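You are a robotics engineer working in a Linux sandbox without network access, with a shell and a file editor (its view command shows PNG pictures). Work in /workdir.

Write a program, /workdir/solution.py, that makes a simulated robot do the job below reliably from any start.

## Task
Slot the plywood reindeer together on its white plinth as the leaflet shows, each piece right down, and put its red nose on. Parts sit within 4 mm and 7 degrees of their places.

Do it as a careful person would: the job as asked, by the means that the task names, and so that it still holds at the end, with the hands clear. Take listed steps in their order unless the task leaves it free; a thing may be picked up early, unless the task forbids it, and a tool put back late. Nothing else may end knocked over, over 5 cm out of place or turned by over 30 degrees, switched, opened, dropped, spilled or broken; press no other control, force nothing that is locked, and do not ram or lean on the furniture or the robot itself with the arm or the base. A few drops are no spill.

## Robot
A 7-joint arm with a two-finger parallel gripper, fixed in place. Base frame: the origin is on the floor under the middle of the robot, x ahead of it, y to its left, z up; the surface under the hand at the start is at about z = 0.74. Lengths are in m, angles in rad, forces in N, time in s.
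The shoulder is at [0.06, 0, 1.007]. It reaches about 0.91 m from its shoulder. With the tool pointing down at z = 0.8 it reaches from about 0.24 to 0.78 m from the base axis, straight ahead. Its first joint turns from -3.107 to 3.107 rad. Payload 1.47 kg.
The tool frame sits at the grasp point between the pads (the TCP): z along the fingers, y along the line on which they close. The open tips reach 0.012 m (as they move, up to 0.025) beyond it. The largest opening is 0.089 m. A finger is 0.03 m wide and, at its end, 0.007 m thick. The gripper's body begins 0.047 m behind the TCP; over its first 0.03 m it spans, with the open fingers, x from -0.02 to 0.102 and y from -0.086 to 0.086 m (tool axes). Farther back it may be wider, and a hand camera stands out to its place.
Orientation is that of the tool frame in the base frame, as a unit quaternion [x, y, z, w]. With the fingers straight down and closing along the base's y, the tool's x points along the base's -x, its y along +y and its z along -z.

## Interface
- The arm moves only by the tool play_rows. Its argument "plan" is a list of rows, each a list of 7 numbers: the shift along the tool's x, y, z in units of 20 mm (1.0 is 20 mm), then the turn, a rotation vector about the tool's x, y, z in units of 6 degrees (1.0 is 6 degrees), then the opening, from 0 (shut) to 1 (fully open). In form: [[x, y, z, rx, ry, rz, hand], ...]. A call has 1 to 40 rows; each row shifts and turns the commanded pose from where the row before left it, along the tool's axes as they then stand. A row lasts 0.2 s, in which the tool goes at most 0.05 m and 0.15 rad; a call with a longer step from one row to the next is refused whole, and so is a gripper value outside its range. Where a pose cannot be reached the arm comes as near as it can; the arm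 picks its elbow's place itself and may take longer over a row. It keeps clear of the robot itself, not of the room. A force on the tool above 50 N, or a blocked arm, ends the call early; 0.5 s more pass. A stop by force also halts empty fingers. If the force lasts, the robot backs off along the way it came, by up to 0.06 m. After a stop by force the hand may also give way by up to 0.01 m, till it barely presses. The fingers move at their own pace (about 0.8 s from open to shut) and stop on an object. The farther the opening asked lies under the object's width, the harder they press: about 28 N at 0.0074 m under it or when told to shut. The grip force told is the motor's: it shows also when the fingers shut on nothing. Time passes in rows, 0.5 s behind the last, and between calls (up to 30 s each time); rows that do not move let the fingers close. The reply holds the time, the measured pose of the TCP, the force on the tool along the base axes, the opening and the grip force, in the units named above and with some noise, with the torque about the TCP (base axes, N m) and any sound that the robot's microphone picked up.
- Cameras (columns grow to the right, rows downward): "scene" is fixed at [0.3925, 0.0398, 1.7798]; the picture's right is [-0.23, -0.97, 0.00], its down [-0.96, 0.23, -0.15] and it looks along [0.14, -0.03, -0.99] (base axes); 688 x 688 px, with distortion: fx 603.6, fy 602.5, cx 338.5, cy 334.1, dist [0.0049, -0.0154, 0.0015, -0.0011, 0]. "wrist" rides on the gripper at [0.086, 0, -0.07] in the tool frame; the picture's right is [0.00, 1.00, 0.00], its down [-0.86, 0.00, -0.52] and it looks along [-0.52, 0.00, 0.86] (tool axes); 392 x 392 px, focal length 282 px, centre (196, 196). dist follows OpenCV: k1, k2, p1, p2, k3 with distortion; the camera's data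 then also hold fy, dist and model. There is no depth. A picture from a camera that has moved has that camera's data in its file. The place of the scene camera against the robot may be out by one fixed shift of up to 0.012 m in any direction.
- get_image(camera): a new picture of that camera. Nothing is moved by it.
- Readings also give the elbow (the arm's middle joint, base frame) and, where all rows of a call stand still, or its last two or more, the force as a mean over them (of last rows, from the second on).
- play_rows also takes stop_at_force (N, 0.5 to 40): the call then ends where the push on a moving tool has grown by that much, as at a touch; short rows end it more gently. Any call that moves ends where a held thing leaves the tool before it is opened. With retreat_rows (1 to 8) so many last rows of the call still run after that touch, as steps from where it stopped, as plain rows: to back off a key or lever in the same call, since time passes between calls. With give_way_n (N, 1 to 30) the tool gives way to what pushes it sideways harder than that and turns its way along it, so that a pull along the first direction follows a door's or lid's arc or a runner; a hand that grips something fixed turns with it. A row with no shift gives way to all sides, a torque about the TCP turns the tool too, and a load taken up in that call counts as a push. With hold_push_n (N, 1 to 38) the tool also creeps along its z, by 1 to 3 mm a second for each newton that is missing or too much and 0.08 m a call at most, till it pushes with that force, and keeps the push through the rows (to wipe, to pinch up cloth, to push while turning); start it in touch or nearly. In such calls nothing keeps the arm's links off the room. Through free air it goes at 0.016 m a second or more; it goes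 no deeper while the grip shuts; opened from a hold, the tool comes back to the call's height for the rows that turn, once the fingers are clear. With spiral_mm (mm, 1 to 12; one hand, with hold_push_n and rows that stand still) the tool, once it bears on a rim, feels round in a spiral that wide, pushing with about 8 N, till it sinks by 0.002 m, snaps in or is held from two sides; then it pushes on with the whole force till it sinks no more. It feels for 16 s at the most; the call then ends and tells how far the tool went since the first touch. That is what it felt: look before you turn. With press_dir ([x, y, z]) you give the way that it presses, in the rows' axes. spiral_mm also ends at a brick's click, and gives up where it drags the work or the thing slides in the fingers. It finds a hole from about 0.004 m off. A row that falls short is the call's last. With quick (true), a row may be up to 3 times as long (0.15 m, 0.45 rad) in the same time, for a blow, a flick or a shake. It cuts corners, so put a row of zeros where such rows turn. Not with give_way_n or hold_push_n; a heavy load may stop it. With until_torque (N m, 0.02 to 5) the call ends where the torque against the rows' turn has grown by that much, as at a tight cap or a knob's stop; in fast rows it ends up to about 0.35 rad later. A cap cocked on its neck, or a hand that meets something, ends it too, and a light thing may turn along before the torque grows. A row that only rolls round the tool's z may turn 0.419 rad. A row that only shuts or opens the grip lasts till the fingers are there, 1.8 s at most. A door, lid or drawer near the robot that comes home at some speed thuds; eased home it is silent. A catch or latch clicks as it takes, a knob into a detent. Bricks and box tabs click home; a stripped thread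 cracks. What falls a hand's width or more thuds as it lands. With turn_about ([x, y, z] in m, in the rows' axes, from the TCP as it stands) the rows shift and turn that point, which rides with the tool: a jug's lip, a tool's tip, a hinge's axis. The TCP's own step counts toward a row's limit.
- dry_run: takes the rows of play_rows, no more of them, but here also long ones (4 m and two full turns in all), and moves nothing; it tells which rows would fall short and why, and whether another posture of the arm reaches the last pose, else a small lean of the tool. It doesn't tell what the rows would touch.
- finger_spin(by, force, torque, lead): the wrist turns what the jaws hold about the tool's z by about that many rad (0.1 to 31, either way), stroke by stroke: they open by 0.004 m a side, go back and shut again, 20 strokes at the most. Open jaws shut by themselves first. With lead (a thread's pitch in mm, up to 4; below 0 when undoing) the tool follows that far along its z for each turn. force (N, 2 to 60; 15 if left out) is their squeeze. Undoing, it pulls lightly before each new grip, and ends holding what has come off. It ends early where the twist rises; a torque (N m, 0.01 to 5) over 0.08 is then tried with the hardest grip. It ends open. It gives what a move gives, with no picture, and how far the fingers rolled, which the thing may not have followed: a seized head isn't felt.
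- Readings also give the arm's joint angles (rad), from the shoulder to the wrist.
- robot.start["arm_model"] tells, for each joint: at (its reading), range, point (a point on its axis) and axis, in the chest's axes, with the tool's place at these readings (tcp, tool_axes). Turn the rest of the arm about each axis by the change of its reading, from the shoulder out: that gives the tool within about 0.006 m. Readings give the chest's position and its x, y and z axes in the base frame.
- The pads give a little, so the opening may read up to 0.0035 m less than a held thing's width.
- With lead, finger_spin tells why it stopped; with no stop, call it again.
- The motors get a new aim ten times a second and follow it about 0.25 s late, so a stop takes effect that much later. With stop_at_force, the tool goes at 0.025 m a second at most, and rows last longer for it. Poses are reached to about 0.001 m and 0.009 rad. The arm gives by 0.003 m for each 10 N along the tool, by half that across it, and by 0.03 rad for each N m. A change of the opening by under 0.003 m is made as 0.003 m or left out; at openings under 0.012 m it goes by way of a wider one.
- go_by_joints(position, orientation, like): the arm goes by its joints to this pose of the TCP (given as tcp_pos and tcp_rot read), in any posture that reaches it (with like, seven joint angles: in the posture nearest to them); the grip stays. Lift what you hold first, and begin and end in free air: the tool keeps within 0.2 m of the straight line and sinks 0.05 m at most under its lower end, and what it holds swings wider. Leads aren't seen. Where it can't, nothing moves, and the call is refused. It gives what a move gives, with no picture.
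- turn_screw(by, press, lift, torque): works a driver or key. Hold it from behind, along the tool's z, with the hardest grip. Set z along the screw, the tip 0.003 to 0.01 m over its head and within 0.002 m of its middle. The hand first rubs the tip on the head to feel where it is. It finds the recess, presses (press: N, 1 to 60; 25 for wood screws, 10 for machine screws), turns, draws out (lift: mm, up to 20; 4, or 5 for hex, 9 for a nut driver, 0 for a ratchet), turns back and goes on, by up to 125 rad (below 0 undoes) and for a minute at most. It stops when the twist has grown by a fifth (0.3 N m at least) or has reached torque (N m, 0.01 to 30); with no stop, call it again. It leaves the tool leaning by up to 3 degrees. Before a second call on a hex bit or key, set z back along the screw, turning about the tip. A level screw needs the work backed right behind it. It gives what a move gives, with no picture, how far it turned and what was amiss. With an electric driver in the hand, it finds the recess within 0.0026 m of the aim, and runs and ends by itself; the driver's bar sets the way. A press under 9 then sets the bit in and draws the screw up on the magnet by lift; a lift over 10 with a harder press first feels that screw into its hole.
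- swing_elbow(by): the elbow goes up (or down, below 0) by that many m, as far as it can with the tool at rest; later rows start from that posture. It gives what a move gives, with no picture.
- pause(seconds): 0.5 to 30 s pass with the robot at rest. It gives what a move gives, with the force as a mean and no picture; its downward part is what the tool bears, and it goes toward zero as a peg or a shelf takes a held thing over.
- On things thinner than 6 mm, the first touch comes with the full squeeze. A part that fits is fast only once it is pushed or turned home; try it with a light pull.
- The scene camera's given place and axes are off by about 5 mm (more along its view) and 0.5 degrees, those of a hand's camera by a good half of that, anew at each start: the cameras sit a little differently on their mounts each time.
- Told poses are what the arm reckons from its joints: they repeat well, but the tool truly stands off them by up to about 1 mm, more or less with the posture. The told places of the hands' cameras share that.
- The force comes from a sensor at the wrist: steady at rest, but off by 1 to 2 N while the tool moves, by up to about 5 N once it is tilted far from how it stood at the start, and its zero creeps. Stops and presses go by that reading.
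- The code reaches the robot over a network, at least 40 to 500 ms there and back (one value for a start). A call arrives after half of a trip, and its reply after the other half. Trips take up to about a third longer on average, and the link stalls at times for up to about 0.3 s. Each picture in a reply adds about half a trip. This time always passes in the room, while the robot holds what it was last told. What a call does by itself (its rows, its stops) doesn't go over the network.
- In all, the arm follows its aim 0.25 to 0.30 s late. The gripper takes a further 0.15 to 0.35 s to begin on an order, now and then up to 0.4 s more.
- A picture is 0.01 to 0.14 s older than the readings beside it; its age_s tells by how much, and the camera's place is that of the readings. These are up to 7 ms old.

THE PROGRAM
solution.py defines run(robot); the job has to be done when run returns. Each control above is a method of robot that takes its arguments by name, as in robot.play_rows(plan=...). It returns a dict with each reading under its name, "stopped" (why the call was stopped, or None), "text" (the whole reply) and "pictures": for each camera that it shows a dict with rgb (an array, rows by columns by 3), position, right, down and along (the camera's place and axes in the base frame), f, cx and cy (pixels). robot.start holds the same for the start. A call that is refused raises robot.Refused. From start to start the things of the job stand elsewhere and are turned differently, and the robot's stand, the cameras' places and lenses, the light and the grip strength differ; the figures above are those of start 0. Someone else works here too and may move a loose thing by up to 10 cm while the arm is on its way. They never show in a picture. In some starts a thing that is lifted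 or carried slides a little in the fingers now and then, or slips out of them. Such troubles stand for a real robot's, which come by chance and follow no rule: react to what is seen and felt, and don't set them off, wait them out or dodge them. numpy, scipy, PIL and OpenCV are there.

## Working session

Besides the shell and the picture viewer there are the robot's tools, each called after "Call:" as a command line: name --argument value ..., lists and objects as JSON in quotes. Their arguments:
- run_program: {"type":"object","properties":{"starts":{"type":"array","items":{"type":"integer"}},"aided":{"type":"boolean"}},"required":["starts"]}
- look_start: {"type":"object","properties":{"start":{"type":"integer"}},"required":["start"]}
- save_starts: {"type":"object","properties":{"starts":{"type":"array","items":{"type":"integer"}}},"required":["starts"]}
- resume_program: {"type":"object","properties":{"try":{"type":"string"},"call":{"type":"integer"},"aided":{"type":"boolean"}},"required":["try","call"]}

Start 0 reads:
t: 0.0
tcp_pos: [0.4623, -0.0287, 1.0145]
tcp_rot: [-0.001, 1.0, 0.0, 0.0]
ft_force: [0.0, 0.0, 0.0]
wrist_torque: [0.0, 0.0, 0.0]
width: 0.0888
grip_force: 0.0
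joint angles: [1.401, 1.093, -2.068, 2.077, 0.909, 1.719, 2.29]
elbow: [0.1469, 0.2369, 1.1639]
chest position: [0.0, 0.0001, 1.007]
chest axes: [[1.0, -0.0002, 0.0], [0.0002, 1.0, 0.0], [0.0, 0.0, 1.0]]
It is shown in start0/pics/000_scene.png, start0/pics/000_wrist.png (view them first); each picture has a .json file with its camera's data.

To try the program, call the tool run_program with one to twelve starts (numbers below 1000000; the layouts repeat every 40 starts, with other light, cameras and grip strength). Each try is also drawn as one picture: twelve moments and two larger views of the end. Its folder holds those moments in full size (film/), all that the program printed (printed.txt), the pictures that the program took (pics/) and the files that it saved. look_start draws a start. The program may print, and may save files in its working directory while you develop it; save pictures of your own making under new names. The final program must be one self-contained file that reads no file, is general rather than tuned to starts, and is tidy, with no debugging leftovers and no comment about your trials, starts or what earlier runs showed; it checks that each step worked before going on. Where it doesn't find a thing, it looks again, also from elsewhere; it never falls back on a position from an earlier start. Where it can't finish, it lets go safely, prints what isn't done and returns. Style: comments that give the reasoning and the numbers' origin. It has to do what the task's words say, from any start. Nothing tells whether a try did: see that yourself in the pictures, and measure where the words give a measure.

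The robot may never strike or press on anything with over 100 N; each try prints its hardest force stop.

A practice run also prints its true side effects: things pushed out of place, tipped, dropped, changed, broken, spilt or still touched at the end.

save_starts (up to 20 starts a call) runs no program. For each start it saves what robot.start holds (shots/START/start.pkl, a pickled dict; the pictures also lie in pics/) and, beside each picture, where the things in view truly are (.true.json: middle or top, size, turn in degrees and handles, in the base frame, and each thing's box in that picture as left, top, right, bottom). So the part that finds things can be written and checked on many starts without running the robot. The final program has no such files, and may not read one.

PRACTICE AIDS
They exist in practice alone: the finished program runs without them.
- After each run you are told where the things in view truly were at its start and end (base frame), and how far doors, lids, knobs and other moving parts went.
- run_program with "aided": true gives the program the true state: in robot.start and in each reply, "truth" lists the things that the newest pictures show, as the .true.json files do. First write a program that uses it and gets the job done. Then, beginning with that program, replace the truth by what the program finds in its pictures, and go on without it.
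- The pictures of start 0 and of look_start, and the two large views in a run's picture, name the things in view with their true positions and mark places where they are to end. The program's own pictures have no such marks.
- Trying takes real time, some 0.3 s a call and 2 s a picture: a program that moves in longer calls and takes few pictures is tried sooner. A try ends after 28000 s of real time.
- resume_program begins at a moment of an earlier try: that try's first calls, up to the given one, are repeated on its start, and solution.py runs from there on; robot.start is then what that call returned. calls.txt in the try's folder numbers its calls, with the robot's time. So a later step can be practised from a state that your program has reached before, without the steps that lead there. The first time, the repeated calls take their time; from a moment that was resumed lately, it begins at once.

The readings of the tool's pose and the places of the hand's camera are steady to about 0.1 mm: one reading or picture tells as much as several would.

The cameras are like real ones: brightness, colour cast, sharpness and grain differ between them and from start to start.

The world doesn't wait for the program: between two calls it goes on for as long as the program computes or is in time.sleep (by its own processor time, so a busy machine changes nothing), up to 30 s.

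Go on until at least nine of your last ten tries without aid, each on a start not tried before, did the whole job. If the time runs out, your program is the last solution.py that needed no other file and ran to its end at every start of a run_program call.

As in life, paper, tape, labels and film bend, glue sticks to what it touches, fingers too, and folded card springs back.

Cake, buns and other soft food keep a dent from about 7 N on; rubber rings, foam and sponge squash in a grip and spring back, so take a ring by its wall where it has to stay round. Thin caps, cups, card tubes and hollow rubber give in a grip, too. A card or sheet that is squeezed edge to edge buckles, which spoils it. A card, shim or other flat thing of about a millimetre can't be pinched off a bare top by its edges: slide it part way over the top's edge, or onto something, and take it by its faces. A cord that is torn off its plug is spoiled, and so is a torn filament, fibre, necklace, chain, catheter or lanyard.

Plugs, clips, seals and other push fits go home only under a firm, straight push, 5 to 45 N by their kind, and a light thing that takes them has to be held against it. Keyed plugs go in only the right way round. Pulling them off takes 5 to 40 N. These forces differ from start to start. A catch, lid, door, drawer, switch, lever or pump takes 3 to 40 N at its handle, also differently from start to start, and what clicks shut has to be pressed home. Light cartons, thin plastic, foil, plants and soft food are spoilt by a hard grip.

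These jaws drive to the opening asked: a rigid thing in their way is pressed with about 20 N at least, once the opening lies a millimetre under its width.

```bash
cd /workdir; ls -laR . | head -50; cat start0/pics/*.json; nproc; free -g; python3 -V
```

```text
.:
total 16
drwxr-xr-x  4 agent agent 4096 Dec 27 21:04 .
drwxr-xr-x 22 root  root  4096 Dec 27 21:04 ..
drwxr-xr-x  2 agent agent 4096 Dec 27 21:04 pics
drwxr-xr-x  3 agent agent 4096 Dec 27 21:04 start0

./pics:
total 8
drwxr-xr-x 2 agent agent 4096 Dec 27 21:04 .
drwxr-xr-x 4 agent agent 4096 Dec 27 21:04 ..

./start0:
total 12
drwxr-xr-x 3 agent agent 4096 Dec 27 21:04 .
drwxr-xr-x 4 agent agent 4096 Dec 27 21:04 ..
drwxr-xr-x 2 agent agent 4096 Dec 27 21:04 pics

./start0/pics:
total 804
drwxr-xr-x 2 agent agent   4096 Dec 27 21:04 .
drwxr-xr-x 3 agent agent   4096 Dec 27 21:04 ..
-rw-r--r-- 1 agent agent    275 Jan  1  1970 000_scene.json
-rw-r--r-- 1 agent agent 585694 Jan  1  1970 000_scene.png
-rw-r--r-- 1 agent agent    197 Jan  1  1970 000_wrist.json
-rw-r--r-- 1 agent agent 220478 Jan  1  1970 000_wrist.png
{"position": [0.3925, 0.0398, 1.7798], "right": [-0.2317, -0.9728, 0.0], "down": [-0.9622, 0.2291, -0.147], "along": [0.143, -0.034, -0.9891], "f": 603.6, "cx": 338.5, "cy": 334.1, "fy": 602.5, "dist": [0.0049, -0.0154, 0.0015, -0.0011, 0], "model": "radial", "age_s": 0.036}{"position": [0.3766, -0.0296, 1.085], "right": [-0.0011, 1.0, -0.0009], "down": [0.8562, 0.0013, 0.5168], "along": [0.5168, -0.0002, -0.8562], "f": 281.5, "cx": 196.0, "cy": 196.0, "age_s": 0.028}2
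               total        used        free      shared  buff/cache   available
Mem:               3           0           3           0           0           3
Swap:              0           0           0
Python 3.13.15
```

View /workdir/start0/pics/000_scene.png

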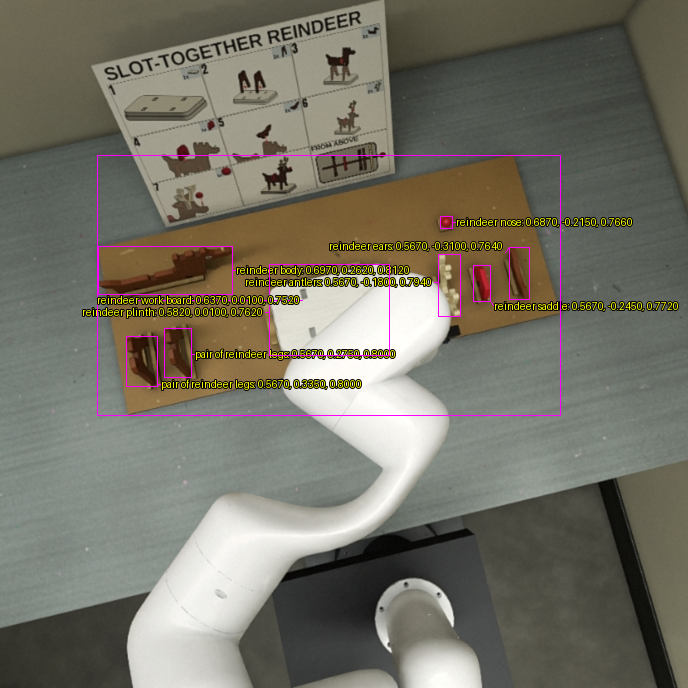

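View /workdir/start0/pics/000_wrist.png

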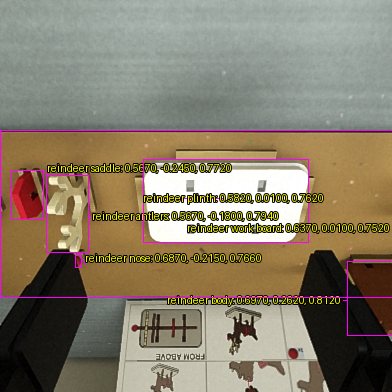

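Call:
save_starts --starts '[0,1,2,3,4,5,6,7,8,9,10,11,12,13,14,15,16,17,18,19]'

```text
shots/0: start.pkl, pics/000_scene.true.json, pics/000_wrist.true.json
shots/1: start.pkl, pics/000_scene.true.json, pics/000_wrist.true.json
shots/2: start.pkl, pics/000_scene.true.json, pics/000_wrist.true.json
shots/3: start.pkl, pics/000_scene.true.json, pics/000_wrist.true.json
shots/4: start.pkl, pics/000_scene.true.json, pics/000_wrist.true.json
shots/5: start.pkl, pics/000_scene.true.json, pics/000_wrist.true.json
shots/6: start.pkl, pics/000_scene.true.json, pics/000_wrist.true.json
shots/7: start.pkl, pics/000_scene.true.json, pics/000_wrist.true.json
shots/8: start.pkl, pics/000_scene.true.json, pics/000_wrist.true.json
shots/9: start.pkl, pics/000_scene.true.json, pics/000_wrist.true.json
shots/10: start.pkl, pics/000_scene.true.json, pics/000_wrist.true.json
shots/11: start.pkl, pics/000_scene.true.json, pics/000_wrist.true.json
shots/12: start.pkl, pics/000_scene.true.json, pics/000_wrist.true.json
shots/13: start.pkl, pics/000_scene.true.json, pics/000_wrist.true.json
shots/14: start.pkl, pics/000_scene.true.json, pics/000_wrist.true.json
shots/15: start.pkl, pics/000_scene.true.json, pics/000_wrist.true.json
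shots/16: start.pkl, pics/000_scene.true.json, pics/000_wrist.true.json
shots/17: start.pkl, pics/000_scene.true.json, pics/000_wrist.true.json
shots/18: start.pkl, pics/000_scene.true.json, pics/000_wrist.true.json
shots/19: start.pkl, pics/000_scene.true.json, pics/000_wrist.true.json
```

Call:
look_start --start 1

```text
t: 0.0
tcp_pos: [0.4404, -0.2677, 1.083]
tcp_rot: [-0.001, 1.0, 0.0, 0.0]
ft_force: [0.0, 0.0, 0.0]
wrist_torque: [0.0, 0.0, 0.0]
width: 0.0888
grip_force: 0.1
joint angles: [-0.661, -0.045, 0.047, 1.761, 0.002, 1.428, 2.525]
elbow: [0.092, -0.022, 1.302]
chest position: [0.0001, 0.0001, 1.007]
chest axes: [[1.0, -0.0002, 0.0], [0.0002, 1.0, 0.0], [0.0, 0.0, 1.0]]
pictures: runs/002_start1/pics/000_scene.png, runs/002_start1/pics/000_wrist.png
```

```bash
cd /workdir; ls -R shots/0; cat shots/0/pics/000_scene.true.json; echo; cat shots/1/pics/000_scene.true.json; python3 -c "
import pickle
d=pickle.load(open('shots/0/start.pkl','rb'))
for k,v in d.items():
    if k!='pictures': print(k,v)
for k,v in d['pictures'].items(): print(k,{a:(b if a!='rgb' else b.shape) for a,b in v.items()})
"; pip list 2>/dev/null
```

```text
shots/0:
pics
start.pkl

shots/0/pics:
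000_scene.json
000_scene.png
000_scene.true.json
000_wrist.json
000_wrist.png
000_wrist.true.json
{"time_s": 0.0, "things": [{"name": "pair of reindeer legs", "centre": [0.567, 0.335, 0.8], "size": [0.009, 0.084, 0.102], "yaw": -90.0, "tilt": 0, "foot_top_z": [0.749, 0.851], "box": [126, 336, 157, 386]}, {"name": "pair of reindeer legs", "centre": [0.567, 0.275, 0.8], "size": [0.009, 0.084, 0.102], "yaw": -90.0, "tilt": 0, "foot_top_z": [0.749, 0.851], "box": [164, 328, 191, 377]}, {"name": "reindeer body", "centre": [0.697, 0.262, 0.812], "size": [0.222, 0.009, 0.126], "yaw": -90.0, "tilt": 0, "foot_top_z": [0.749, 0.875], "box": [98, 246, 232, 294]}, {"name": "reindeer saddle", "centre": [0.567, -0.245, 0.772], "size": [0.009, 0.058, 0.046], "yaw": -90.0, "tilt": 0, "foot_top_z": [0.749, 0.795], "box": [473, 265, 490, 301]}, {"name": "reindeer ears", "centre": [0.567, -0.31, 0.764], "size": [0.009, 0.089, 0.031], "yaw": -90.0, "tilt": 0, "foot_top_z": [0.749, 0.78], "box": [509, 247, 529, 299]}, {"name": "reindeer antlers", "centre": [0.567, -0.18, 0.794], "size": [0.009, 0.105, 0.091], "yaw": -90.0, "tilt": 0, "foot_top_z": [0.749, 0.84], "box": [438, 254, 460, 316]}, {"name": "reindeer nose", "centre": [0.687, -0.215, 0.766], "size": [0.021, 0.021, 0.019], "yaw": -90.0, "tilt": 0, "foot_top_z": [0.757, 0.776], "box": [440, 216, 452, 228]}, {"name": "reindeer plinth", "centre": [0.582, 0.01, 0.762], "size": [0.21, 0.12, 0.026], "yaw": -90.0, "tilt": 0, "foot_top_z": [0.749, 0.775], "box": [269, 264, 389, 355]}, {"name": "reindeer work board", "centre": [0.637, 0.01, 0.752], "size": [0.76, 0.3, 0.025], "yaw": -90.0, "tilt": 0, "foot_top_z": [0.74, 0.765], "box": [97, 155, 560, 415]}]}
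{"time_s": 0.0, "things": [{"name": "pair of reindeer legs", "centre": [0.567, 0.285, 0.8], "size": [0.009, 0.084, 0.102], "yaw": -90.0, "tilt": 0, "foot_top_z": [0.749, 0.851], "box": [117, 410, 162, 459]}, {"name": "pair of reindeer legs", "centre": [0.567, 0.225, 0.8], "size": [0.009, 0.084, 0.102], "yaw": -90.0, "tilt": 0, "foot_top_z": [0.749, 0.851], "box": [152, 386, 195, 436]}, {"name": "reindeer body", "centre": [0.697, 0.212, 0.812], "size": [0.222, 0.009, 0.126], "yaw": -90.0, "tilt": 0, "foot_top_z": [0.749, 0.875], "box": [69, 289, 191, 383]}, {"name": "reindeer saddle", "centre": [0.567, -0.295, 0.772], "size": [0.009, 0.058, 0.046], "yaw": -90.0, "tilt": 0, "foot_top_z": [0.749, 0.795], "box": [418, 227, 444, 260]}, {"name": "reindeer ears", "centre": [0.567, -0.36, 0.764], "size": [0.009, 0.089, 0.031], "yaw": -90.0, "tilt": 0, "foot_top_z": [0.749, 0.78], "box": [443, 202, 476, 241]}, {"name": "reindeer antlers", "centre": [0.567, -0.23, 0.794], "size": [0.009, 0.105, 0.091], "yaw": -90.0, "tilt": 0, "foot_top_z": [0.749, 0.84], "box": [383, 226, 426, 276]}, {"name": "reindeer nose", "centre": [0.687, -0.265, 0.766], "size": [0.021, 0.021, 0.019], "yaw": -90.0, "tilt": 0, "foot_top_z": [0.757, 0.776], "box": [371, 198, 382, 210]}, {"name": "reindeer plinth", "centre": [0.582, -0.04, 0.762], "size": [0.21, 0.12, 0.026], "yaw": -90.0, "tilt": 0, "foot_top_z": [0.749, 0.775], "box": [240, 260, 373, 376]}]}stopped None
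text t: 0.0
tcp_pos: [0.4623, -0.0287, 1.0145]
tcp_rot: [-0.001, 1.0, 0.0, 0.0]
ft_force: [0.0, 0.0, 0.0]
wrist_torque: [0.0, 0.0, 0.0]
width: 0.0888
grip_force: 0.0
joint angles: [1.401, 1.093, -2.068, 2.077, 0.909, 1.719, 2.29]
elbow: [0.1469, 0.2369, 1.1639]
chest position: [0.0, 0.0001, 1.007]
chest axes: [[1.0, -0.0002, 0.0], [0.0002, 1.0, 0.0], [0.0, 0.0, 1.0]]
t 0.0
tcp_pos [0.4623, -0.0287, 1.0145]
tcp_rot [-0.001, 1.0, 0.0, 0.0]
ft_force [0.0, 0.0, 0.0]
wrist_torque [0.0, 0.0, 0.0]
width 0.0888
grip_force 0.0
joint angles [1.401, 1.093, -2.068, 2.077, 0.909, 1.719, 2.29]
elbow [0.1469, 0.2369, 1.1639]
chest position [0.0, 0.0001, 1.007]
chest axes [[1.0, -0.0002, 0.0], [0.0002, 1.0, 0.0], [0.0, 0.0, 1.0]]
arm_model {'at': [1.40202, 1.0931, -2.06804, 2.07781, 0.90879, 1.71863, 2.29022], 'range': [[-3.05433, 3.05433], [-2.02458, 2.05949], [-3.05433, 3.05433], [-0.05236, 3.15905], [-3.05433, 3.05433], [-1.65806, 3.10669], [-3.05433, 3.05433]], 'point': [[0.06, 0.0, 0.0], [0.06, 0.0, 0.0], [0.1037, 0.2565, 0.1347], [0.1473, 0.2374, 0.157], [0.4122, 0.0285, 0.2544], [0.4122, 0.0285, 0.2544], [0.4623, -0.0286, 0.1574]], 'axis': [[0.0, 0.0, 1.0], [-0.9858, 0.168, 0.0], [0.1492, 0.8754, 0.4598], [0.5381, 0.3182, -0.7805], [0.6528, -0.7431, 0.1471], [0.7514, 0.6599, -0.0005], [-0.0005, -0.0001, -1.0]], 'slides': [False, False, False, False, False, False, False], 'tcp': [0.4622, -0.0287, 0.0076], 'tool_axes': [[-1.0, -0.0012, 0.0005], [-0.0012, 1.0, -0.0001], [-0.0005, -0.0001, -1.0]]}
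scene {'position': array([0.3925, 0.0398, 1.7798]), 'right': array([-0.2317, -0.9728,  0.    ]), 'down': array([-0.9622,  0.2291, -0.147 ]), 'along': array([ 0.143 , -0.034 , -0.9891]), 'f': 603.6, 'cx': 338.5, 'cy': 334.1, 'fy': 602.5, 'dist': array([ 0.0049, -0.0154,  0.0015, -0.0011,  0.    ]), 'model': 'radial', 'age_s': 0.036, 'rgb': (688, 688, 3)}
wrist {'position': array([ 0.3766, -0.0296,  1.085 ]), 'right': array([-1.1e-03,  1.0e+00, -9.0e-04]), 'down': array([0.8562, 0.0013, 0.5168]), 'along': array([ 5.168e-01, -2.000e-04, -8.562e-01]), 'f': 281.5, 'cx': 196.0, 'cy': 196.0, 'age_s': 0.028, 'rgb': (392, 392, 3)}
```

View /workdir/runs/002_start1/pics/000_scene.png

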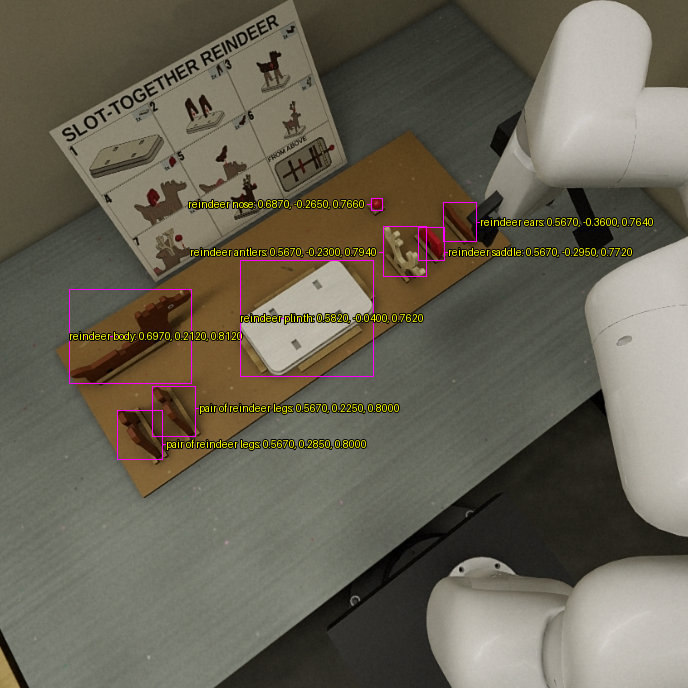

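Call:
save_starts --starts '[20,21,22,23,24,25,26,27,28,29]'

```text
shots/20: start.pkl, pics/000_scene.true.json, pics/000_wrist.true.json
shots/21: start.pkl, pics/000_scene.true.json, pics/000_wrist.true.json
shots/22: start.pkl, pics/000_scene.true.json, pics/000_wrist.true.json
shots/23: start.pkl, pics/000_scene.true.json, pics/000_wrist.true.json
shots/24: start.pkl, pics/000_scene.true.json, pics/000_wrist.true.json
shots/25: start.pkl, pics/000_scene.true.json, pics/000_wrist.true.json
shots/26: start.pkl, pics/000_scene.true.json, pics/000_wrist.true.json
shots/27: start.pkl, pics/000_scene.true.json, pics/000_wrist.true.json
shots/28: start.pkl, pics/000_scene.true.json, pics/000_wrist.true.json
shots/29: start.pkl, pics/000_scene.true.json, pics/000_wrist.true.json
```

```bash
cd /workdir; cat > tab.py <<'E'
import json,pickle
for s in range(30):
    d=json.load(open(f'shots/{s}/pics/000_scene.true.json'))
    st=pickle.load(open(f'shots/{s}/start.pkl','rb'))
    print('---',s,st['tcp_pos'],st['chest position'],st['pictures']['scene']['position'],st['pictures']['scene']['f'],st['pictures']['scene']['rgb'].shape,st['pictures']['wrist']['f'])
    for t in d['things']:
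        print('   ',t['name'][-14:].ljust(14),t['centre'],t['size'],t['yaw'],t['tilt'],t['foot_top_z'])
E
python3 tab.py | head -170
```

```text
--- 0 [0.4623, -0.0287, 1.0145] [0.0, 0.0001, 1.007] [0.3925 0.0398 1.7798] 603.6 (688, 688, 3) 281.5
     reindeer legs [0.567, 0.335, 0.8] [0.009, 0.084, 0.102] -90.0 0 [0.749, 0.851]
     reindeer legs [0.567, 0.275, 0.8] [0.009, 0.084, 0.102] -90.0 0 [0.749, 0.851]
    reindeer body  [0.697, 0.262, 0.812] [0.222, 0.009, 0.126] -90.0 0 [0.749, 0.875]
    eindeer saddle [0.567, -0.245, 0.772] [0.009, 0.058, 0.046] -90.0 0 [0.749, 0.795]
    reindeer ears  [0.567, -0.31, 0.764] [0.009, 0.089, 0.031] -90.0 0 [0.749, 0.78]
    indeer antlers [0.567, -0.18, 0.794] [0.009, 0.105, 0.091] -90.0 0 [0.749, 0.84]
    reindeer nose  [0.687, -0.215, 0.766] [0.021, 0.021, 0.019] -90.0 0 [0.757, 0.776]
    eindeer plinth [0.582, 0.01, 0.762] [0.21, 0.12, 0.026] -90.0 0 [0.749, 0.775]
    eer work board [0.637, 0.01, 0.752] [0.76, 0.3, 0.025] -90.0 0 [0.74, 0.765]
--- 1 [0.4404, -0.2677, 1.083] [0.0001, 0.0001, 1.007] [0.2666 0.1251 1.7292] 606.7 (688, 688, 3) 281.5
     reindeer legs [0.567, 0.285, 0.8] [0.009, 0.084, 0.102] -90.0 0 [0.749, 0.851]
     reindeer legs [0.567, 0.225, 0.8] [0.009, 0.084, 0.102] -90.0 0 [0.749, 0.851]
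    reindeer body  [0.697, 0.212, 0.812] [0.222, 0.009, 0.126] -90.0 0 [0.749, 0.875]
    eindeer saddle [0.567, -0.295, 0.772] [0.009, 0.058, 0.046] -90.0 0 [0.749, 0.795]
    reindeer ears  [0.567, -0.36, 0.764] [0.009, 0.089, 0.031] -90.0 0 [0.749, 0.78]
    indeer antlers [0.567, -0.23, 0.794] [0.009, 0.105, 0.091] -90.0 0 [0.749, 0.84]
    reindeer nose  [0.687, -0.265, 0.766] [0.021, 0.021, 0.019] -90.0 0 [0.757, 0.776]
    eindeer plinth [0.582, -0.04, 0.762] [0.21, 0.12, 0.026] -90.0 0 [0.749, 0.775]
--- 2 [0.4714, -0.2004, 1.0307] [-0.0, 0.0001, 1.0069] [0.3937 0.2522 1.7298] 623.8 (688, 688, 3) 281.5
     reindeer legs [0.567, 0.285, 0.8] [0.009, 0.084, 0.102] -90.0 0 [0.749, 0.851]
     reindeer legs [0.567, 0.225, 0.8] [0.009, 0.084, 0.102] -90.0 0 [0.749, 0.851]
    reindeer body  [0.697, 0.212, 0.812] [0.222, 0.009, 0.126] -90.0 0 [0.749, 0.875]
    eindeer saddle [0.567, -0.295, 0.772] [0.009, 0.058, 0.046] -90.0 0 [0.749, 0.795]
    reindeer ears  [0.567, -0.36, 0.764] [0.009, 0.089, 0.031] -90.0 0 [0.749, 0.78]
    indeer antlers [0.567, -0.23, 0.794] [0.009, 0.105, 0.091] -90.0 0 [0.749, 0.84]
    reindeer nose  [0.687, -0.265, 0.766] [0.021, 0.021, 0.019] -90.0 0 [0.757, 0.776]
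    eindeer plinth [0.582, -0.04, 0.762] [0.21, 0.12, 0.026] -90.0 0 [0.749, 0.775]
    eer work board [0.637, -0.04, 0.752] [0.76, 0.3, 0.025] -90.0 0 [0.74, 0.765]
--- 3 [0.3767, -0.1079, 1.087] [0.0, 0.0, 1.0071] [0.2779 1.0694 1.5468] 937.8 (688, 688, 3) 281.5
     reindeer legs [0.617, 0.385, 0.8] [0.009, 0.084, 0.102] -90.0 0 [0.749, 0.851]
     reindeer legs [0.617, 0.325, 0.8] [0.009, 0.084, 0.102] -90.0 0 [0.749, 0.851]
    reindeer body  [0.747, 0.312, 0.812] [0.222, 0.009, 0.126] -90.0 0 [0.749, 0.875]
    eindeer saddle [0.617, -0.195, 0.772] [0.009, 0.058, 0.046] -90.0 0 [0.749, 0.795]
    reindeer ears  [0.617, -0.26, 0.764] [0.009, 0.089, 0.031] -90.0 0 [0.749, 0.78]
    indeer antlers [0.617, -0.13, 0.794] [0.009, 0.105, 0.091] -90.0 0 [0.749, 0.84]
    reindeer nose  [0.737, -0.165, 0.766] [0.021, 0.021, 0.019] -90.0 0 [0.757, 0.776]
    eindeer plinth [0.632, 0.06, 0.762] [0.21, 0.12, 0.026] -90.0 0 [0.749, 0.775]
--- 4 [0.5049, 0.0212, 1.0259] [-0.0001, 0.0001, 1.0069] [ 0.3696 -0.013   1.7677] 626.2 (688, 688, 3) 281.5
     reindeer legs [0.567, 0.385, 0.8] [0.009, 0.084, 0.102] -90.0 0 [0.749, 0.851]
     reindeer legs [0.567, 0.325, 0.8] [0.009, 0.084, 0.102] -90.0 0 [0.749, 0.851]
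    reindeer body  [0.697, 0.312, 0.812] [0.222, 0.009, 0.126] -90.0 0 [0.749, 0.875]
    eindeer saddle [0.567, -0.195, 0.772] [0.009, 0.058, 0.046] -90.0 0 [0.749, 0.795]
    reindeer ears  [0.567, -0.26, 0.764] [0.009, 0.089, 0.031] -90.0 0 [0.749, 0.78]
    indeer antlers [0.567, -0.13, 0.794] [0.009, 0.105, 0.091] -90.0 0 [0.749, 0.84]
    reindeer nose  [0.687, -0.165, 0.766] [0.021, 0.021, 0.019] -90.0 0 [0.757, 0.776]
    eindeer plinth [0.582, 0.06, 0.762] [0.21, 0.12, 0.026] -90.0 0 [0.749, 0.775]
    eer work board [0.637, 0.06, 0.752] [0.76, 0.3, 0.025] -90.0 0 [0.74, 0.765]
    indeer leaflet [0.896, 0.049, 0.873] [0.42, 0.193, 0.265] -90.0 0 [0.74, 1.005]
--- 5 [0.4685, -0.2329, 1.0802] [-0.0001, -0.0002, 1.007] [0.3651 0.3    1.7446] 634.7 (688, 688, 3) 281.5
     reindeer legs [0.567, 0.385, 0.8] [0.009, 0.084, 0.102] -90.0 0 [0.749, 0.851]
     reindeer legs [0.567, 0.325, 0.8] [0.009, 0.084, 0.102] -90.0 0 [0.749, 0.851]
    reindeer body  [0.697, 0.312, 0.812] [0.222, 0.009, 0.126] -90.0 0 [0.749, 0.875]
    eindeer saddle [0.567, -0.195, 0.772] [0.009, 0.058, 0.046] -90.0 0 [0.749, 0.795]
    reindeer ears  [0.567, -0.26, 0.764] [0.009, 0.089, 0.031] -90.0 0 [0.749, 0.78]
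    indeer antlers [0.567, -0.13, 0.794] [0.009, 0.105, 0.091] -90.0 0 [0.749, 0.84]
    reindeer nose  [0.687, -0.165, 0.766] [0.021, 0.021, 0.019] -90.0 0 [0.757, 0.776]
    eindeer plinth [0.582, 0.06, 0.762] [0.21, 0.12, 0.026] -90.0 0 [0.749, 0.775]
--- 6 [0.4545, -0.0886, 1.0033] [-0.0, 0.0, 1.0072] [0.3409 0.1604 1.7485] 664.2 (688, 688, 3) 281.5
     reindeer legs [0.617, 0.385, 0.8] [0.009, 0.084, 0.102] -90.0 0 [0.749, 0.851]
     reindeer legs [0.617, 0.325, 0.8] [0.009, 0.084, 0.102] -90.0 0 [0.749, 0.851]
    reindeer body  [0.747, 0.312, 0.812] [0.222, 0.009, 0.126] -90.0 0 [0.749, 0.875]
    eindeer saddle [0.617, -0.195, 0.772] [0.009, 0.058, 0.046] -90.0 0 [0.749, 0.795]
    reindeer ears  [0.617, -0.26, 0.764] [0.009, 0.089, 0.031] -90.0 0 [0.749, 0.78]
    indeer antlers [0.617, -0.13, 0.794] [0.009, 0.105, 0.091] -90.0 0 [0.749, 0.84]
    reindeer nose  [0.737, -0.165, 0.766] [0.021, 0.021, 0.019] -90.0 0 [0.757, 0.776]
    eindeer plinth [0.632, 0.06, 0.762] [0.21, 0.12, 0.026] -90.0 0 [0.749, 0.775]
    eer work board [0.687, 0.06, 0.752] [0.76, 0.3, 0.025] -90.0 0 [0.74, 0.765]
--- 7 [0.4282, -0.1927, 1.0433] [-0.0002, -0.0, 1.0069] [ 0.3804 -0.0529  1.7729] 600.2 (688, 688, 3) 281.5
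     reindeer legs [0.567, 0.285, 0.8] [0.009, 0.084, 0.102] -90.0 0 [0.749, 0.851]
     reindeer legs [0.567, 0.225, 0.8] [0.009, 0.084, 0.102] -90.0 0 [0.749, 0.851]
    reindeer body  [0.697, 0.212, 0.812] [0.222, 0.009, 0.126] -90.0 0 [0.749, 0.875]
    eindeer saddle [0.567, -0.295, 0.772] [0.009, 0.058, 0.046] -90.0 0 [0.749, 0.795]
    reindeer ears  [0.567, -0.36, 0.764] [0.009, 0.089, 0.031] -90.0 0 [0.749, 0.78]
    indeer antlers [0.567, -0.23, 0.794] [0.009, 0.105, 0.091] -90.0 0 [0.749, 0.84]
    reindeer nose  [0.687, -0.265, 0.766] [0.021, 0.021, 0.019] -90.0 0 [0.757, 0.776]
    eindeer plinth [0.582, -0.04, 0.762] [0.21, 0.12, 0.026] -90.0 0 [0.749, 0.775]
    eer work board [0.637, -0.04, 0.752] [0.76, 0.3, 0.025] -90.0 0 [0.74, 0.765]
--- 8 [0.4352, -0.0728, 1.0853] [-0.0001, 0.0001, 1.0071] [ 0.3739 -0.0141  1.7749] 601.4 (688, 688, 3) 281.5
     reindeer legs [0.567, 0.335, 0.8] [0.009, 0.084, 0.102] -90.0 0 [0.749, 0.851]
     reindeer legs [0.567, 0.275, 0.8] [0.009, 0.084, 0.102] -90.0 0 [0.749, 0.851]
    reindeer body  [0.697, 0.262, 0.812] [0.222, 0.009, 0.126] -90.0 0 [0.749, 0.875]
    eindeer saddle [0.567, -0.245, 0.772] [0.009, 0.058, 0.046] -90.0 0 [0.749, 0.795]
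    reindeer ears  [0.567, -0.31, 0.764] [0.009, 0.089, 0.031] -90.0 0 [0.749, 0.78]
    indeer antlers [0.567, -0.18, 0.794] [0.009, 0.105, 0.091] -90.0 0 [0.749, 0.84]
    reindeer nose  [0.687, -0.215, 0.766] [0.021, 0.021, 0.019] -90.0 0 [0.757, 0.776]
    eindeer plinth [0.582, 0.01, 0.762] [0.21, 0.12, 0.026] -90.0 0 [0.749, 0.775]
    eer work board [0.637, 0.01, 0.752] [0.76, 0.3, 0.025] -90.0 0 [0.74, 0.765]
--- 9 [0.412, 0.21, 1.0388] [-0.0001, 0.0, 1.0071] [0.3957 0.0387 1.7752] 614.0 (688, 688, 3) 281.5
     reindeer legs [0.567, 0.285, 0.8] [0.009, 0.084, 0.102] -90.0 0 [0.749, 0.851]
     reindeer legs [0.567, 0.225, 0.8] [0.009, 0.084, 0.102] -90.0 0 [0.749, 0.851]
    reindeer body  [0.697, 0.212, 0.812] [0.222, 0.009, 0.126] -90.0 0 [0.749, 0.875]
    eindeer saddle [0.567, -0.295, 0.772] [0.009, 0.058, 0.046] -90.0 0 [0.749, 0.795]
    reindeer ears  [0.567, -0.36, 0.764] [0.009, 0.089, 0.031] -90.0 0 [0.749, 0.78]
    indeer antlers [0.567, -0.23, 0.794] [0.009, 0.105, 0.091] -90.0 0 [0.749, 0.84]
    reindeer nose  [0.687, -0.265, 0.766] [0.021, 0.021, 0.019] -90.0 0 [0.757, 0.776]
    eindeer plinth [0.582, -0.04, 0.762] [0.21, 0.12, 0.026] -90.0 0 [0.749, 0.775]
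    eer work board [0.637, -0.04, 0.752] [0.76, 0.3, 0.025] -90.0 0 [0.74, 0.765]
--- 10 [0.3752, 0.0051, 1.089] [0.0001, -0.0001, 1.0071] [ 0.3019 -0.1272  1.7393] 624.4 (688, 688, 3) 281.5
     reindeer legs [0.567, 0.335, 0.8] [0.009, 0.084, 0.102] -90.0 0 [0.749, 0.851]
     reindeer legs [0.567, 0.275, 0.8] [0.009, 0.084, 0.102] -90.0 0 [0.749, 0.851]
    reindeer body  [0.697, 0.262, 0.812] [0.222, 0.009, 0.126] -90.0 0 [0.749, 0.875]
    eindeer saddle [0.567, -0.245, 0.772] [0.009, 0.058, 0.046] -90.0 0 [0.749, 0.795]
    reindeer ears  [0.567, -0.31, 0.764] [0.009, 0.089, 0.031] -90.0 0 [0.749, 0.78]
    indeer antlers [0.567, -0.18, 0.794] [0.009, 0.105, 0.091] -90.0 0 [0.749, 0.84]
    reindeer nose  [0.687, -0.215, 0.766] [0.021, 0.021, 0.019] -90.0 0 [0.757, 0.776]
    eindeer plinth [0.582, 0.01, 0.762] [0.21, 0.12, 0.026] -90.0 0 [0.749, 0.775]
    eer work board [0.637, 0.01, 0.752] [0.76, 0.3, 0.025] -90.0 0 [0.74, 0.765]
--- 11 [0.4431, -0.2979, 1.0471] [-0.0001, 0.0001, 1.007] [0.328  0.0888 1.7453] 619.2 (688, 688, 3) 281.5
     reindeer legs [0.567, 0.235, 0.8] [0.009, 0.084, 0.102] -90.0 0 [0.749, 0.851]
     reindeer legs [0.567, 0.175, 0.8] [0.009, 0.084, 0.102] -90.0 0 [0.749, 0.851]
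    reindeer body  [0.697, 0.162, 0.812] [0.222, 0.009, 0.126] -90.0 0 [0.749, 0.875]
    eindeer saddle [0.567, -0.345, 0.772] [0.009, 0.058, 0.046] -90.0 0 [0.749, 0.795]
    reindeer ears  [0.567, -0.41, 0.764] [0.009, 0.089, 0.031] -90.0 0 [0.749, 0.78]
    indeer antlers [0.567, -0.28, 0.794] [0.009, 0.105, 0.091] -90.0 0 [0.749, 0.84]
    reindeer nose  [0.687, -0.315, 0.766] [0.021, 0.021, 0.019] -90.0 0 [0.757, 0.776]
    eindeer plinth [0.582, -0.09, 0.762] [0.21, 0.12, 0.026] -90.0 0 [0.749, 0.775]
    eer work board [0.637, -0.09, 0.752] [0.76, 0.3, 0.025] -90.0 0 [0.74, 0.765]
--- 12 [0.3825, 0.2364, 1.0579] [0.0001, 0.0002, 1.0069] [0.3904 0.1256 1.77  ] 630.0 (688, 688, 3) 281.5
     reindeer legs [0.567, 0.335, 0.8] [0.009, 0.084, 0.102] -90.0 0 [0.749, 0.851]
     reindeer legs [0.567, 0.275, 0.8] [0.009, 0.084, 0.102] -90.0 0 [0.749, 0.851]
    reindeer body  [0.697, 0.262, 0.812] [0.222, 0.009, 0.126] -90.0 0 [0.749, 0.875]
    eindeer saddle [0.567, -0.245, 0.772] [0.009, 0.058, 0.046] -90.0 0 [0.749, 0.795]
    reindeer ears  [0.567, -0.31, 0.764] [0.009, 0.089, 0.031] -90.0 0 [0.749, 0.78]
    indeer antlers [0.567, -0.18, 0.794] [0.009, 0.105, 0.091] -90.0 0 [0.749, 0.84]
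    reindeer nose  [0.687, -0.215, 0.766] [0.021, 0.021, 0.019] -90.0 0 [0.757, 0.776]
    eindeer plinth [0.582, 0.01, 0.762] [0.21, 0.12, 0.026] -90.0 0 [0.749, 0.775]
--- 13 [0.514, 0.0814, 1.0286] [0.0, 0.0001, 1.007] [-0.0324  0.8806  1.5549] 937.8 (688, 688, 3) 281.5
     reindeer legs [0.567, 0.335, 0.8] [0.009, 0.084, 0.102] -90.0 0 [0.749, 0.851]
     reindeer legs [0.567, 0.275, 0.8] [0.009, 0.084, 0.102] -90.0 0 [0.749, 0.851]
    reindeer body  [0.697, 0.262, 0.812] [0.222, 0.009, 0.126] -90.0 0 [0.749, 0.875]
    eindeer saddle [0.567, -0.245, 0.772] [0.009, 0.058, 0.046] -90.0 0 [0.749, 0.795]
    reindeer ears  [0.567, -0.31, 0.764] [0.009, 0.089, 0.031] -90.0 0 [0.749, 0.78]
    indeer antlers [0.567, -0.18, 0.794] [0.009, 0.105, 0.091] -90.0 0 [0.749, 0.84]
    reindeer nose  [0.687, -0.215, 0.766] [0.021, 0.021, 0.019] -90.0 0 [0.757, 0.776]
    eindeer plinth [0.582, 0.01, 0.762] [0.21, 0.12, 0.026] -90.0 0 [0.749, 0.775]
    eer work board [0.637, 0.01, 0.752] [0.76, 0.3, 0.025] -90.0 0 [0.74, 0.765]
    indeer leaflet [0.899, 0.03, 0.873] [0.42, 0.193, 0.265] -90.0 0 [0.74, 1.005]
--- 14 [0.3223, -0.3222, 1.0397] [-0.0, 0.0001, 1.0069] [ 0.3503 -0.0707  1.7675] 639.2 (688, 688, 3) 281.5
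     reindeer legs [0.567, 0.235, 0.8] [0.009, 0.084, 0.102] -90.0 0 [0.749, 0.851]
     reindeer legs [0.567, 0.175, 0.8] [0.009, 0.084, 0.102] -90.0 0 [0.749, 0.851]
    reindeer body  [0.697, 0.162, 0.812] [0.222, 0.009, 0.126] -90.0 0 [0.749, 0.875]
    eindeer saddle [0.567, -0.345, 0.772] [0.009, 0.058, 0.046] -90.0 0 [0.749, 0.795]
    reindeer ears  [0.567, -0.41, 0.764] [0.009, 0.089, 0.031] -90.0 0 [0.749, 0.78]
    indeer antlers [0.567, -0.28, 0.794] [0.009, 0.105, 0.091] -90.0 0 [0.749, 0.84]
    reindeer nose  [0.687, -0.315, 0.766] [0.021, 0.021, 0.019] -90.0 0 [0.757, 0.776]
    eindeer plinth [0.582, -0.09, 0.762] [0.21, 0.12, 0.026] -90.0 0 [0.749, 0.775]
--- 15 [0.4113, -0.2122, 1.0334] [-0.0001, 0.0, 1.0072] [0.31   0.2736 1.7215] 686.4 (688, 688, 3) 281.5
     reindeer legs [0.567, 0.335, 0.8] [0.009, 0.084, 0.102] -90.0 0 [0.749, 0.851]
     reindeer legs [0.567, 0.275, 0.8] [0.009, 0.084, 0.102] -90.0 0 [0.749, 0.851]
    reindeer body  [0.697, 0.262, 0.812] [0.222, 0.009, 0.126] -90.0 0 [0.749, 0.875]
    eindeer saddle [0.567, -0.245, 0.772] [0.009, 0.058, 0.046] -90.0 0 [0.749, 0.795]
    reindeer ears  [0.567, -0.31, 0.764] [0.009, 0.089, 0.031] -90.0 0 [0.749, 0.78]
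    indeer antlers [0.567, -0.18, 0.794] [0.009, 0.105, 0.091] -90.0 0 [0.749, 0.84]
    reindeer nose  [0.687, -0.215, 0.766] [0.021, 0.021, 0.019] -90.0 0 [0.757, 0.776]
    eindeer plinth [0.582, 0.01, 0.762] [0.21, 0.12, 0.026] -90.0 0 [0.749, 0.775]
    eer work board [0.637, 0.01, 0.752] [0.76, 0.3, 0.025] -90.0 0 [0.74, 0.765]
--- 16 [0.4323, 0.2469, 1.0439] [0.0001, 0.0, 1.007] [ 0.3457 -0.1371  1.7617] 632.4 (688, 688, 3) 281.5
     reindeer legs [0.567, 0.235, 0.8] [0.009, 0.084, 0.102] -90.0 0 [0.749, 0.851]
     reindeer legs [0.567, 0.175, 0.8] [0.009, 0.084, 0.102] -90.0 0 [0.749, 0.851]
    reindeer body  [0.697, 0.162, 0.812] [0.222, 0.009, 0.126] -90.0 0 [0.749, 0.875]
    eindeer saddle [0.567, -0.345, 0.772] [0.009, 0.058, 0.046] -90.0 0 [0.749, 0.795]
    reindeer ears  [0.567, -0.41, 0.764] [0.009, 0.089, 0.031] -90.0 0 [0.749, 0.78]
    indeer antlers [0.567, -0.28, 0.794] [0.009, 0.105, 0.091] -90.0 0 [0.749, 0.84]
    reindeer nose  [0.687, -0.315, 0.766] [0.021, 0.021, 0.019] -90.0 0 [0.757, 0.776]
--- 17 [0.3704, 0.3627, 1.0752] [0.0, -0.0001, 1.0069] [ 0.3825 -0.008   1.775 ] 630.6 (688, 688, 3) 281.5
     reindeer legs [0.567, 0.335, 0.8] [0.009, 0.084, 0.102] -90.0 0 [0.749, 0.851]
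     reindeer legs [0.567, 0.275, 0.8] [0.009, 0.084, 0.102] -90.0 0 [0.749, 0.851]
    reindeer body  [0.697, 0.262, 0.812] [0.222, 0.009, 0.126] -90.0 0 [0.749, 0.875]
    eindeer saddle [0.567, -0.245, 0.772] [0.009, 0.058, 0.046] -90.0 0 [0.749, 0.795]Traceback (most recent call last):
  File "/workdir/tab.py", line 7, in <module>
    print('   ',t['name'][-14:].ljust(14),t['centre'],t['size'],t['yaw'],t['tilt'],t['foot_top_z'])
    ~~~~~^^^^^^^^^^^^^^^^^^^^^^^^^^^^^^^^^^^^^^^^^^^^^^^^^^^^^^^^^^^^^^^^^^^^^^^^^^^^^^^^^^^^^^^^^^
BrokenPipeError: [Errno 32] Broken pipe
```

```bash
cd /workdir; cat > tab.py <<'E'
import json,pickle,numpy as np
for s in range(30):
    d=json.load(open(f'shots/{s}/pics/000_scene.true.json'))
    st=pickle.load(open(f'shots/{s}/start.pkl','rb'))
    p=[t for t in d['things'] if 'plinth' in t['name']]
    c=np.array(p[0]['centre']) if p else np.array([0,0,0])
    print(s,c,set(t['yaw'] for t in d['things']),hash(tuple(tuple(np.round(np.array(t['centre'])-c,3)) for t in d['things'][:7]))%1000,len(d['things']),st['tcp_pos'],st['pictures']['scene']['position'],st['joint angles'])
E
python3 tab.py; python3 -c "
from PIL import Image
W=Image.new('RGB',(344*5,344*3))
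for i in range(15):
    W.paste(Image.open(f'shots/{i}/pics/000_scene.png').resize((344,344)),(i%5*344,i//5*344))
W.save('m.png')
"
```

```text
0 [0.582 0.01  0.762] {-90.0} 642 9 [0.4623, -0.0287, 1.0145] [0.3925 0.0398 1.7798] [1.401, 1.093, -2.068, 2.077, 0.909, 1.719, 2.29]
1 [ 0.582 -0.04   0.762] {-90.0} 642 8 [0.4404, -0.2677, 1.083] [0.2666 0.1251 1.7292] [-0.661, -0.045, 0.047, 1.761, 0.002, 1.428, 2.525]
2 [ 0.582 -0.04   0.762] {-90.0} 642 9 [0.4714, -0.2004, 1.0307] [0.3937 0.2522 1.7298] [-0.485, -0.072, 0.031, 1.939, 0.002, 1.274, 2.688]
3 [0.632 0.06  0.762] {-90.0} 642 8 [0.3767, -0.1079, 1.087] [0.2779 1.0694 1.5468] [-1.47, -0.775, 0.744, 2.122, 0.494, 1.635, 2.286]
4 [0.582 0.06  0.762] {-90.0} 642 10 [0.5049, 0.0212, 1.0259] [ 0.3696 -0.013   1.7677] [1.587, -0.574, -1.244, 1.963, -0.552, 1.412, -2.644]
5 [0.582 0.06  0.762] {-90.0} 642 8 [0.4685, -0.2329, 1.0802] [0.3651 0.3    1.7446] [-0.522, -0.03, 0.003, 1.752, 0.0, 1.419, 2.625]
6 [0.632 0.06  0.762] {-90.0} 642 9 [0.4545, -0.0886, 1.0033] [0.3409 0.1604 1.7485] [-0.705, -0.267, 0.438, 2.185, 0.122, 1.203, 2.817]
7 [ 0.582 -0.04   0.762] {-90.0} 642 9 [0.4282, -0.1927, 1.0433] [ 0.3804 -0.0529  1.7729] [-0.712, -0.22, 0.206, 2.049, 0.047, 1.309, 2.62]
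8 [0.582 0.01  0.762] {-90.0} 642 9 [0.4352, -0.0728, 1.0853] [ 0.3739 -0.0141  1.7749] [-1.632, -0.799, 0.946, 1.983, 0.625, 1.677, 2.354]
9 [ 0.582 -0.04   0.762] {-90.0} 642 9 [0.412, 0.21, 1.0388] [0.3957 0.0387 1.7752] [0.948, -0.25, -0.365, 2.077, -0.091, 1.302, -2.524]
10 [0.582 0.01  0.762] {-90.0} 642 9 [0.3752, 0.0051, 1.089] [ 0.3019 -0.1272  1.7393] [1.337, -0.97, -0.75, 2.143, -0.611, 1.772, -2.426]
11 [ 0.582 -0.09   0.762] {-90.0} 642 9 [0.4431, -0.2979, 1.0471] [0.328  0.0888 1.7453] [-0.618, 0.019, -0.044, 1.789, 0.002, 1.333, 2.48]
12 [0.582 0.01  0.762] {-90.0} 642 8 [0.3825, 0.2364, 1.0579] [0.3904 0.1256 1.77  ] [0.815, -0.274, -0.159, 2.059, -0.044, 1.353, -2.471]
13 [0.582 0.01  0.762] {-90.0} 642 10 [0.514, 0.0814, 1.0286] [-0.0324  0.8806  1.5549] [1.752, -0.457, -1.333, 1.908, -0.457, 1.374, -2.602]
14 [ 0.582 -0.09   0.762] {-90.0} 642 8 [0.3223, -0.3222, 1.0397] [ 0.3503 -0.0707  1.7675] [-0.881, -0.216, -0.005, 2.059, -0.002, 1.297, 2.257]
15 [0.582 0.01  0.762] {-90.0} 642 9 [0.4113, -0.2122, 1.0334] [0.31   0.2736 1.7215] [-0.702, -0.234, 0.143, 2.093, 0.035, 1.281, 2.567]
16 [0 0 0] {-90.0} 427 7 [0.4323, 0.2469, 1.0439] [ 0.3457 -0.1371  1.7617] [0.602, -0.11, -0.016, 1.943, -0.002, 1.311, -2.553]
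17 [0 0 0] {-90.0} 448 7 [0.3704, 0.3627, 1.0752] [ 0.3825 -0.008   1.775 ] [0.808, -0.005, 0.056, 1.737, 0.0, 1.41, -2.279]
18 [0.582 0.01  0.762] {-90.0} 642 8 [0.3902, 0.2487, 1.0814] [ 0.3106 -0.1     1.7472] [0.764, -0.223, -0.103, 1.948, -0.024, 1.415, -2.477]
19 [0 0 0] {-90.0} 448 7 [0.3782, 0.333, 1.0255] [ 0.306  -0.4395  1.6091] [0.789, -0.061, 0.019, 1.941, 0.002, 1.262, -2.334]
20 [0 0 0] {-90.0} 650 7 [0.3528, 0.3236, 1.031] [0.3411 0.1487 1.744 ] [0.81, -0.143, 0.024, 2.012, 0.003, 1.272, -2.307]
21 [0.582 0.11  0.762] {-90.0} 642 9 [0.3492, 0.1561, 1.069] [0.223  0.0857 1.7233] [1.08, -0.576, -0.433, 2.217, -0.23, 1.463, -2.403]
22 [0 0 0] {-90.0} 650 7 [0.3087, -0.2598, 1.0069] [0.4258 0.067  1.7966] [-0.789, -0.398, -0.016, 2.316, -0.005, 1.222, 2.339]
23 [0 0 0] {-90.0} 711 7 [0.2897, -0.2386, 0.9984] [ 0.4288 -0.5173  1.5508] [-0.803, -0.497, -0.002, 2.417, -0.002, 1.22, 2.337]
24 [0.582 0.01  0.762] {-90.0} 642 8 [0.3849, -0.1391, 1.0921] [0.3634 0.1525 1.7607] [-1.644, -0.756, 0.815, 2.053, 0.525, 1.651, 2.201]
25 [0.582 0.11  0.762] {-90.0} 642 9 [0.385, 0.0733, 1.092] [ 0.3318 -0.0158  1.7491] [1.393, -0.791, -0.747, 2.107, -0.506, 1.662, -2.374]
26 [0.632 0.06  0.762] {-90.0} 642 9 [0.4595, -0.0584, 1.0382] [ 0.4433 -0.0597  1.7646] [-1.642, -0.812, 1.066, 2.049, 0.689, 1.566, 2.389]
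27 [0.632 0.01  0.762] {-90.0} 642 9 [0.4532, 0.0072, 1.0392] [0.4204 0.0026 1.7709] [1.428, -0.768, -1.021, 2.086, -0.637, 1.532, -2.552]
28 [0.582 0.01  0.762] {-90.0} 642 9 [0.376, 0.1093, 1.0434] [ 0.3892 -0.0214  1.7738] [1.223, -0.67, -0.66, 2.267, -0.394, 1.445, -2.412]
29 [0.632 0.01  0.762] {-90.0} 642 9 [0.3909, -0.0242, 1.0552] [0.4353 0.6926 1.4475] [0.899, -0.714, -0.691, 2.234, -0.431, 1.504, -2.77]
```

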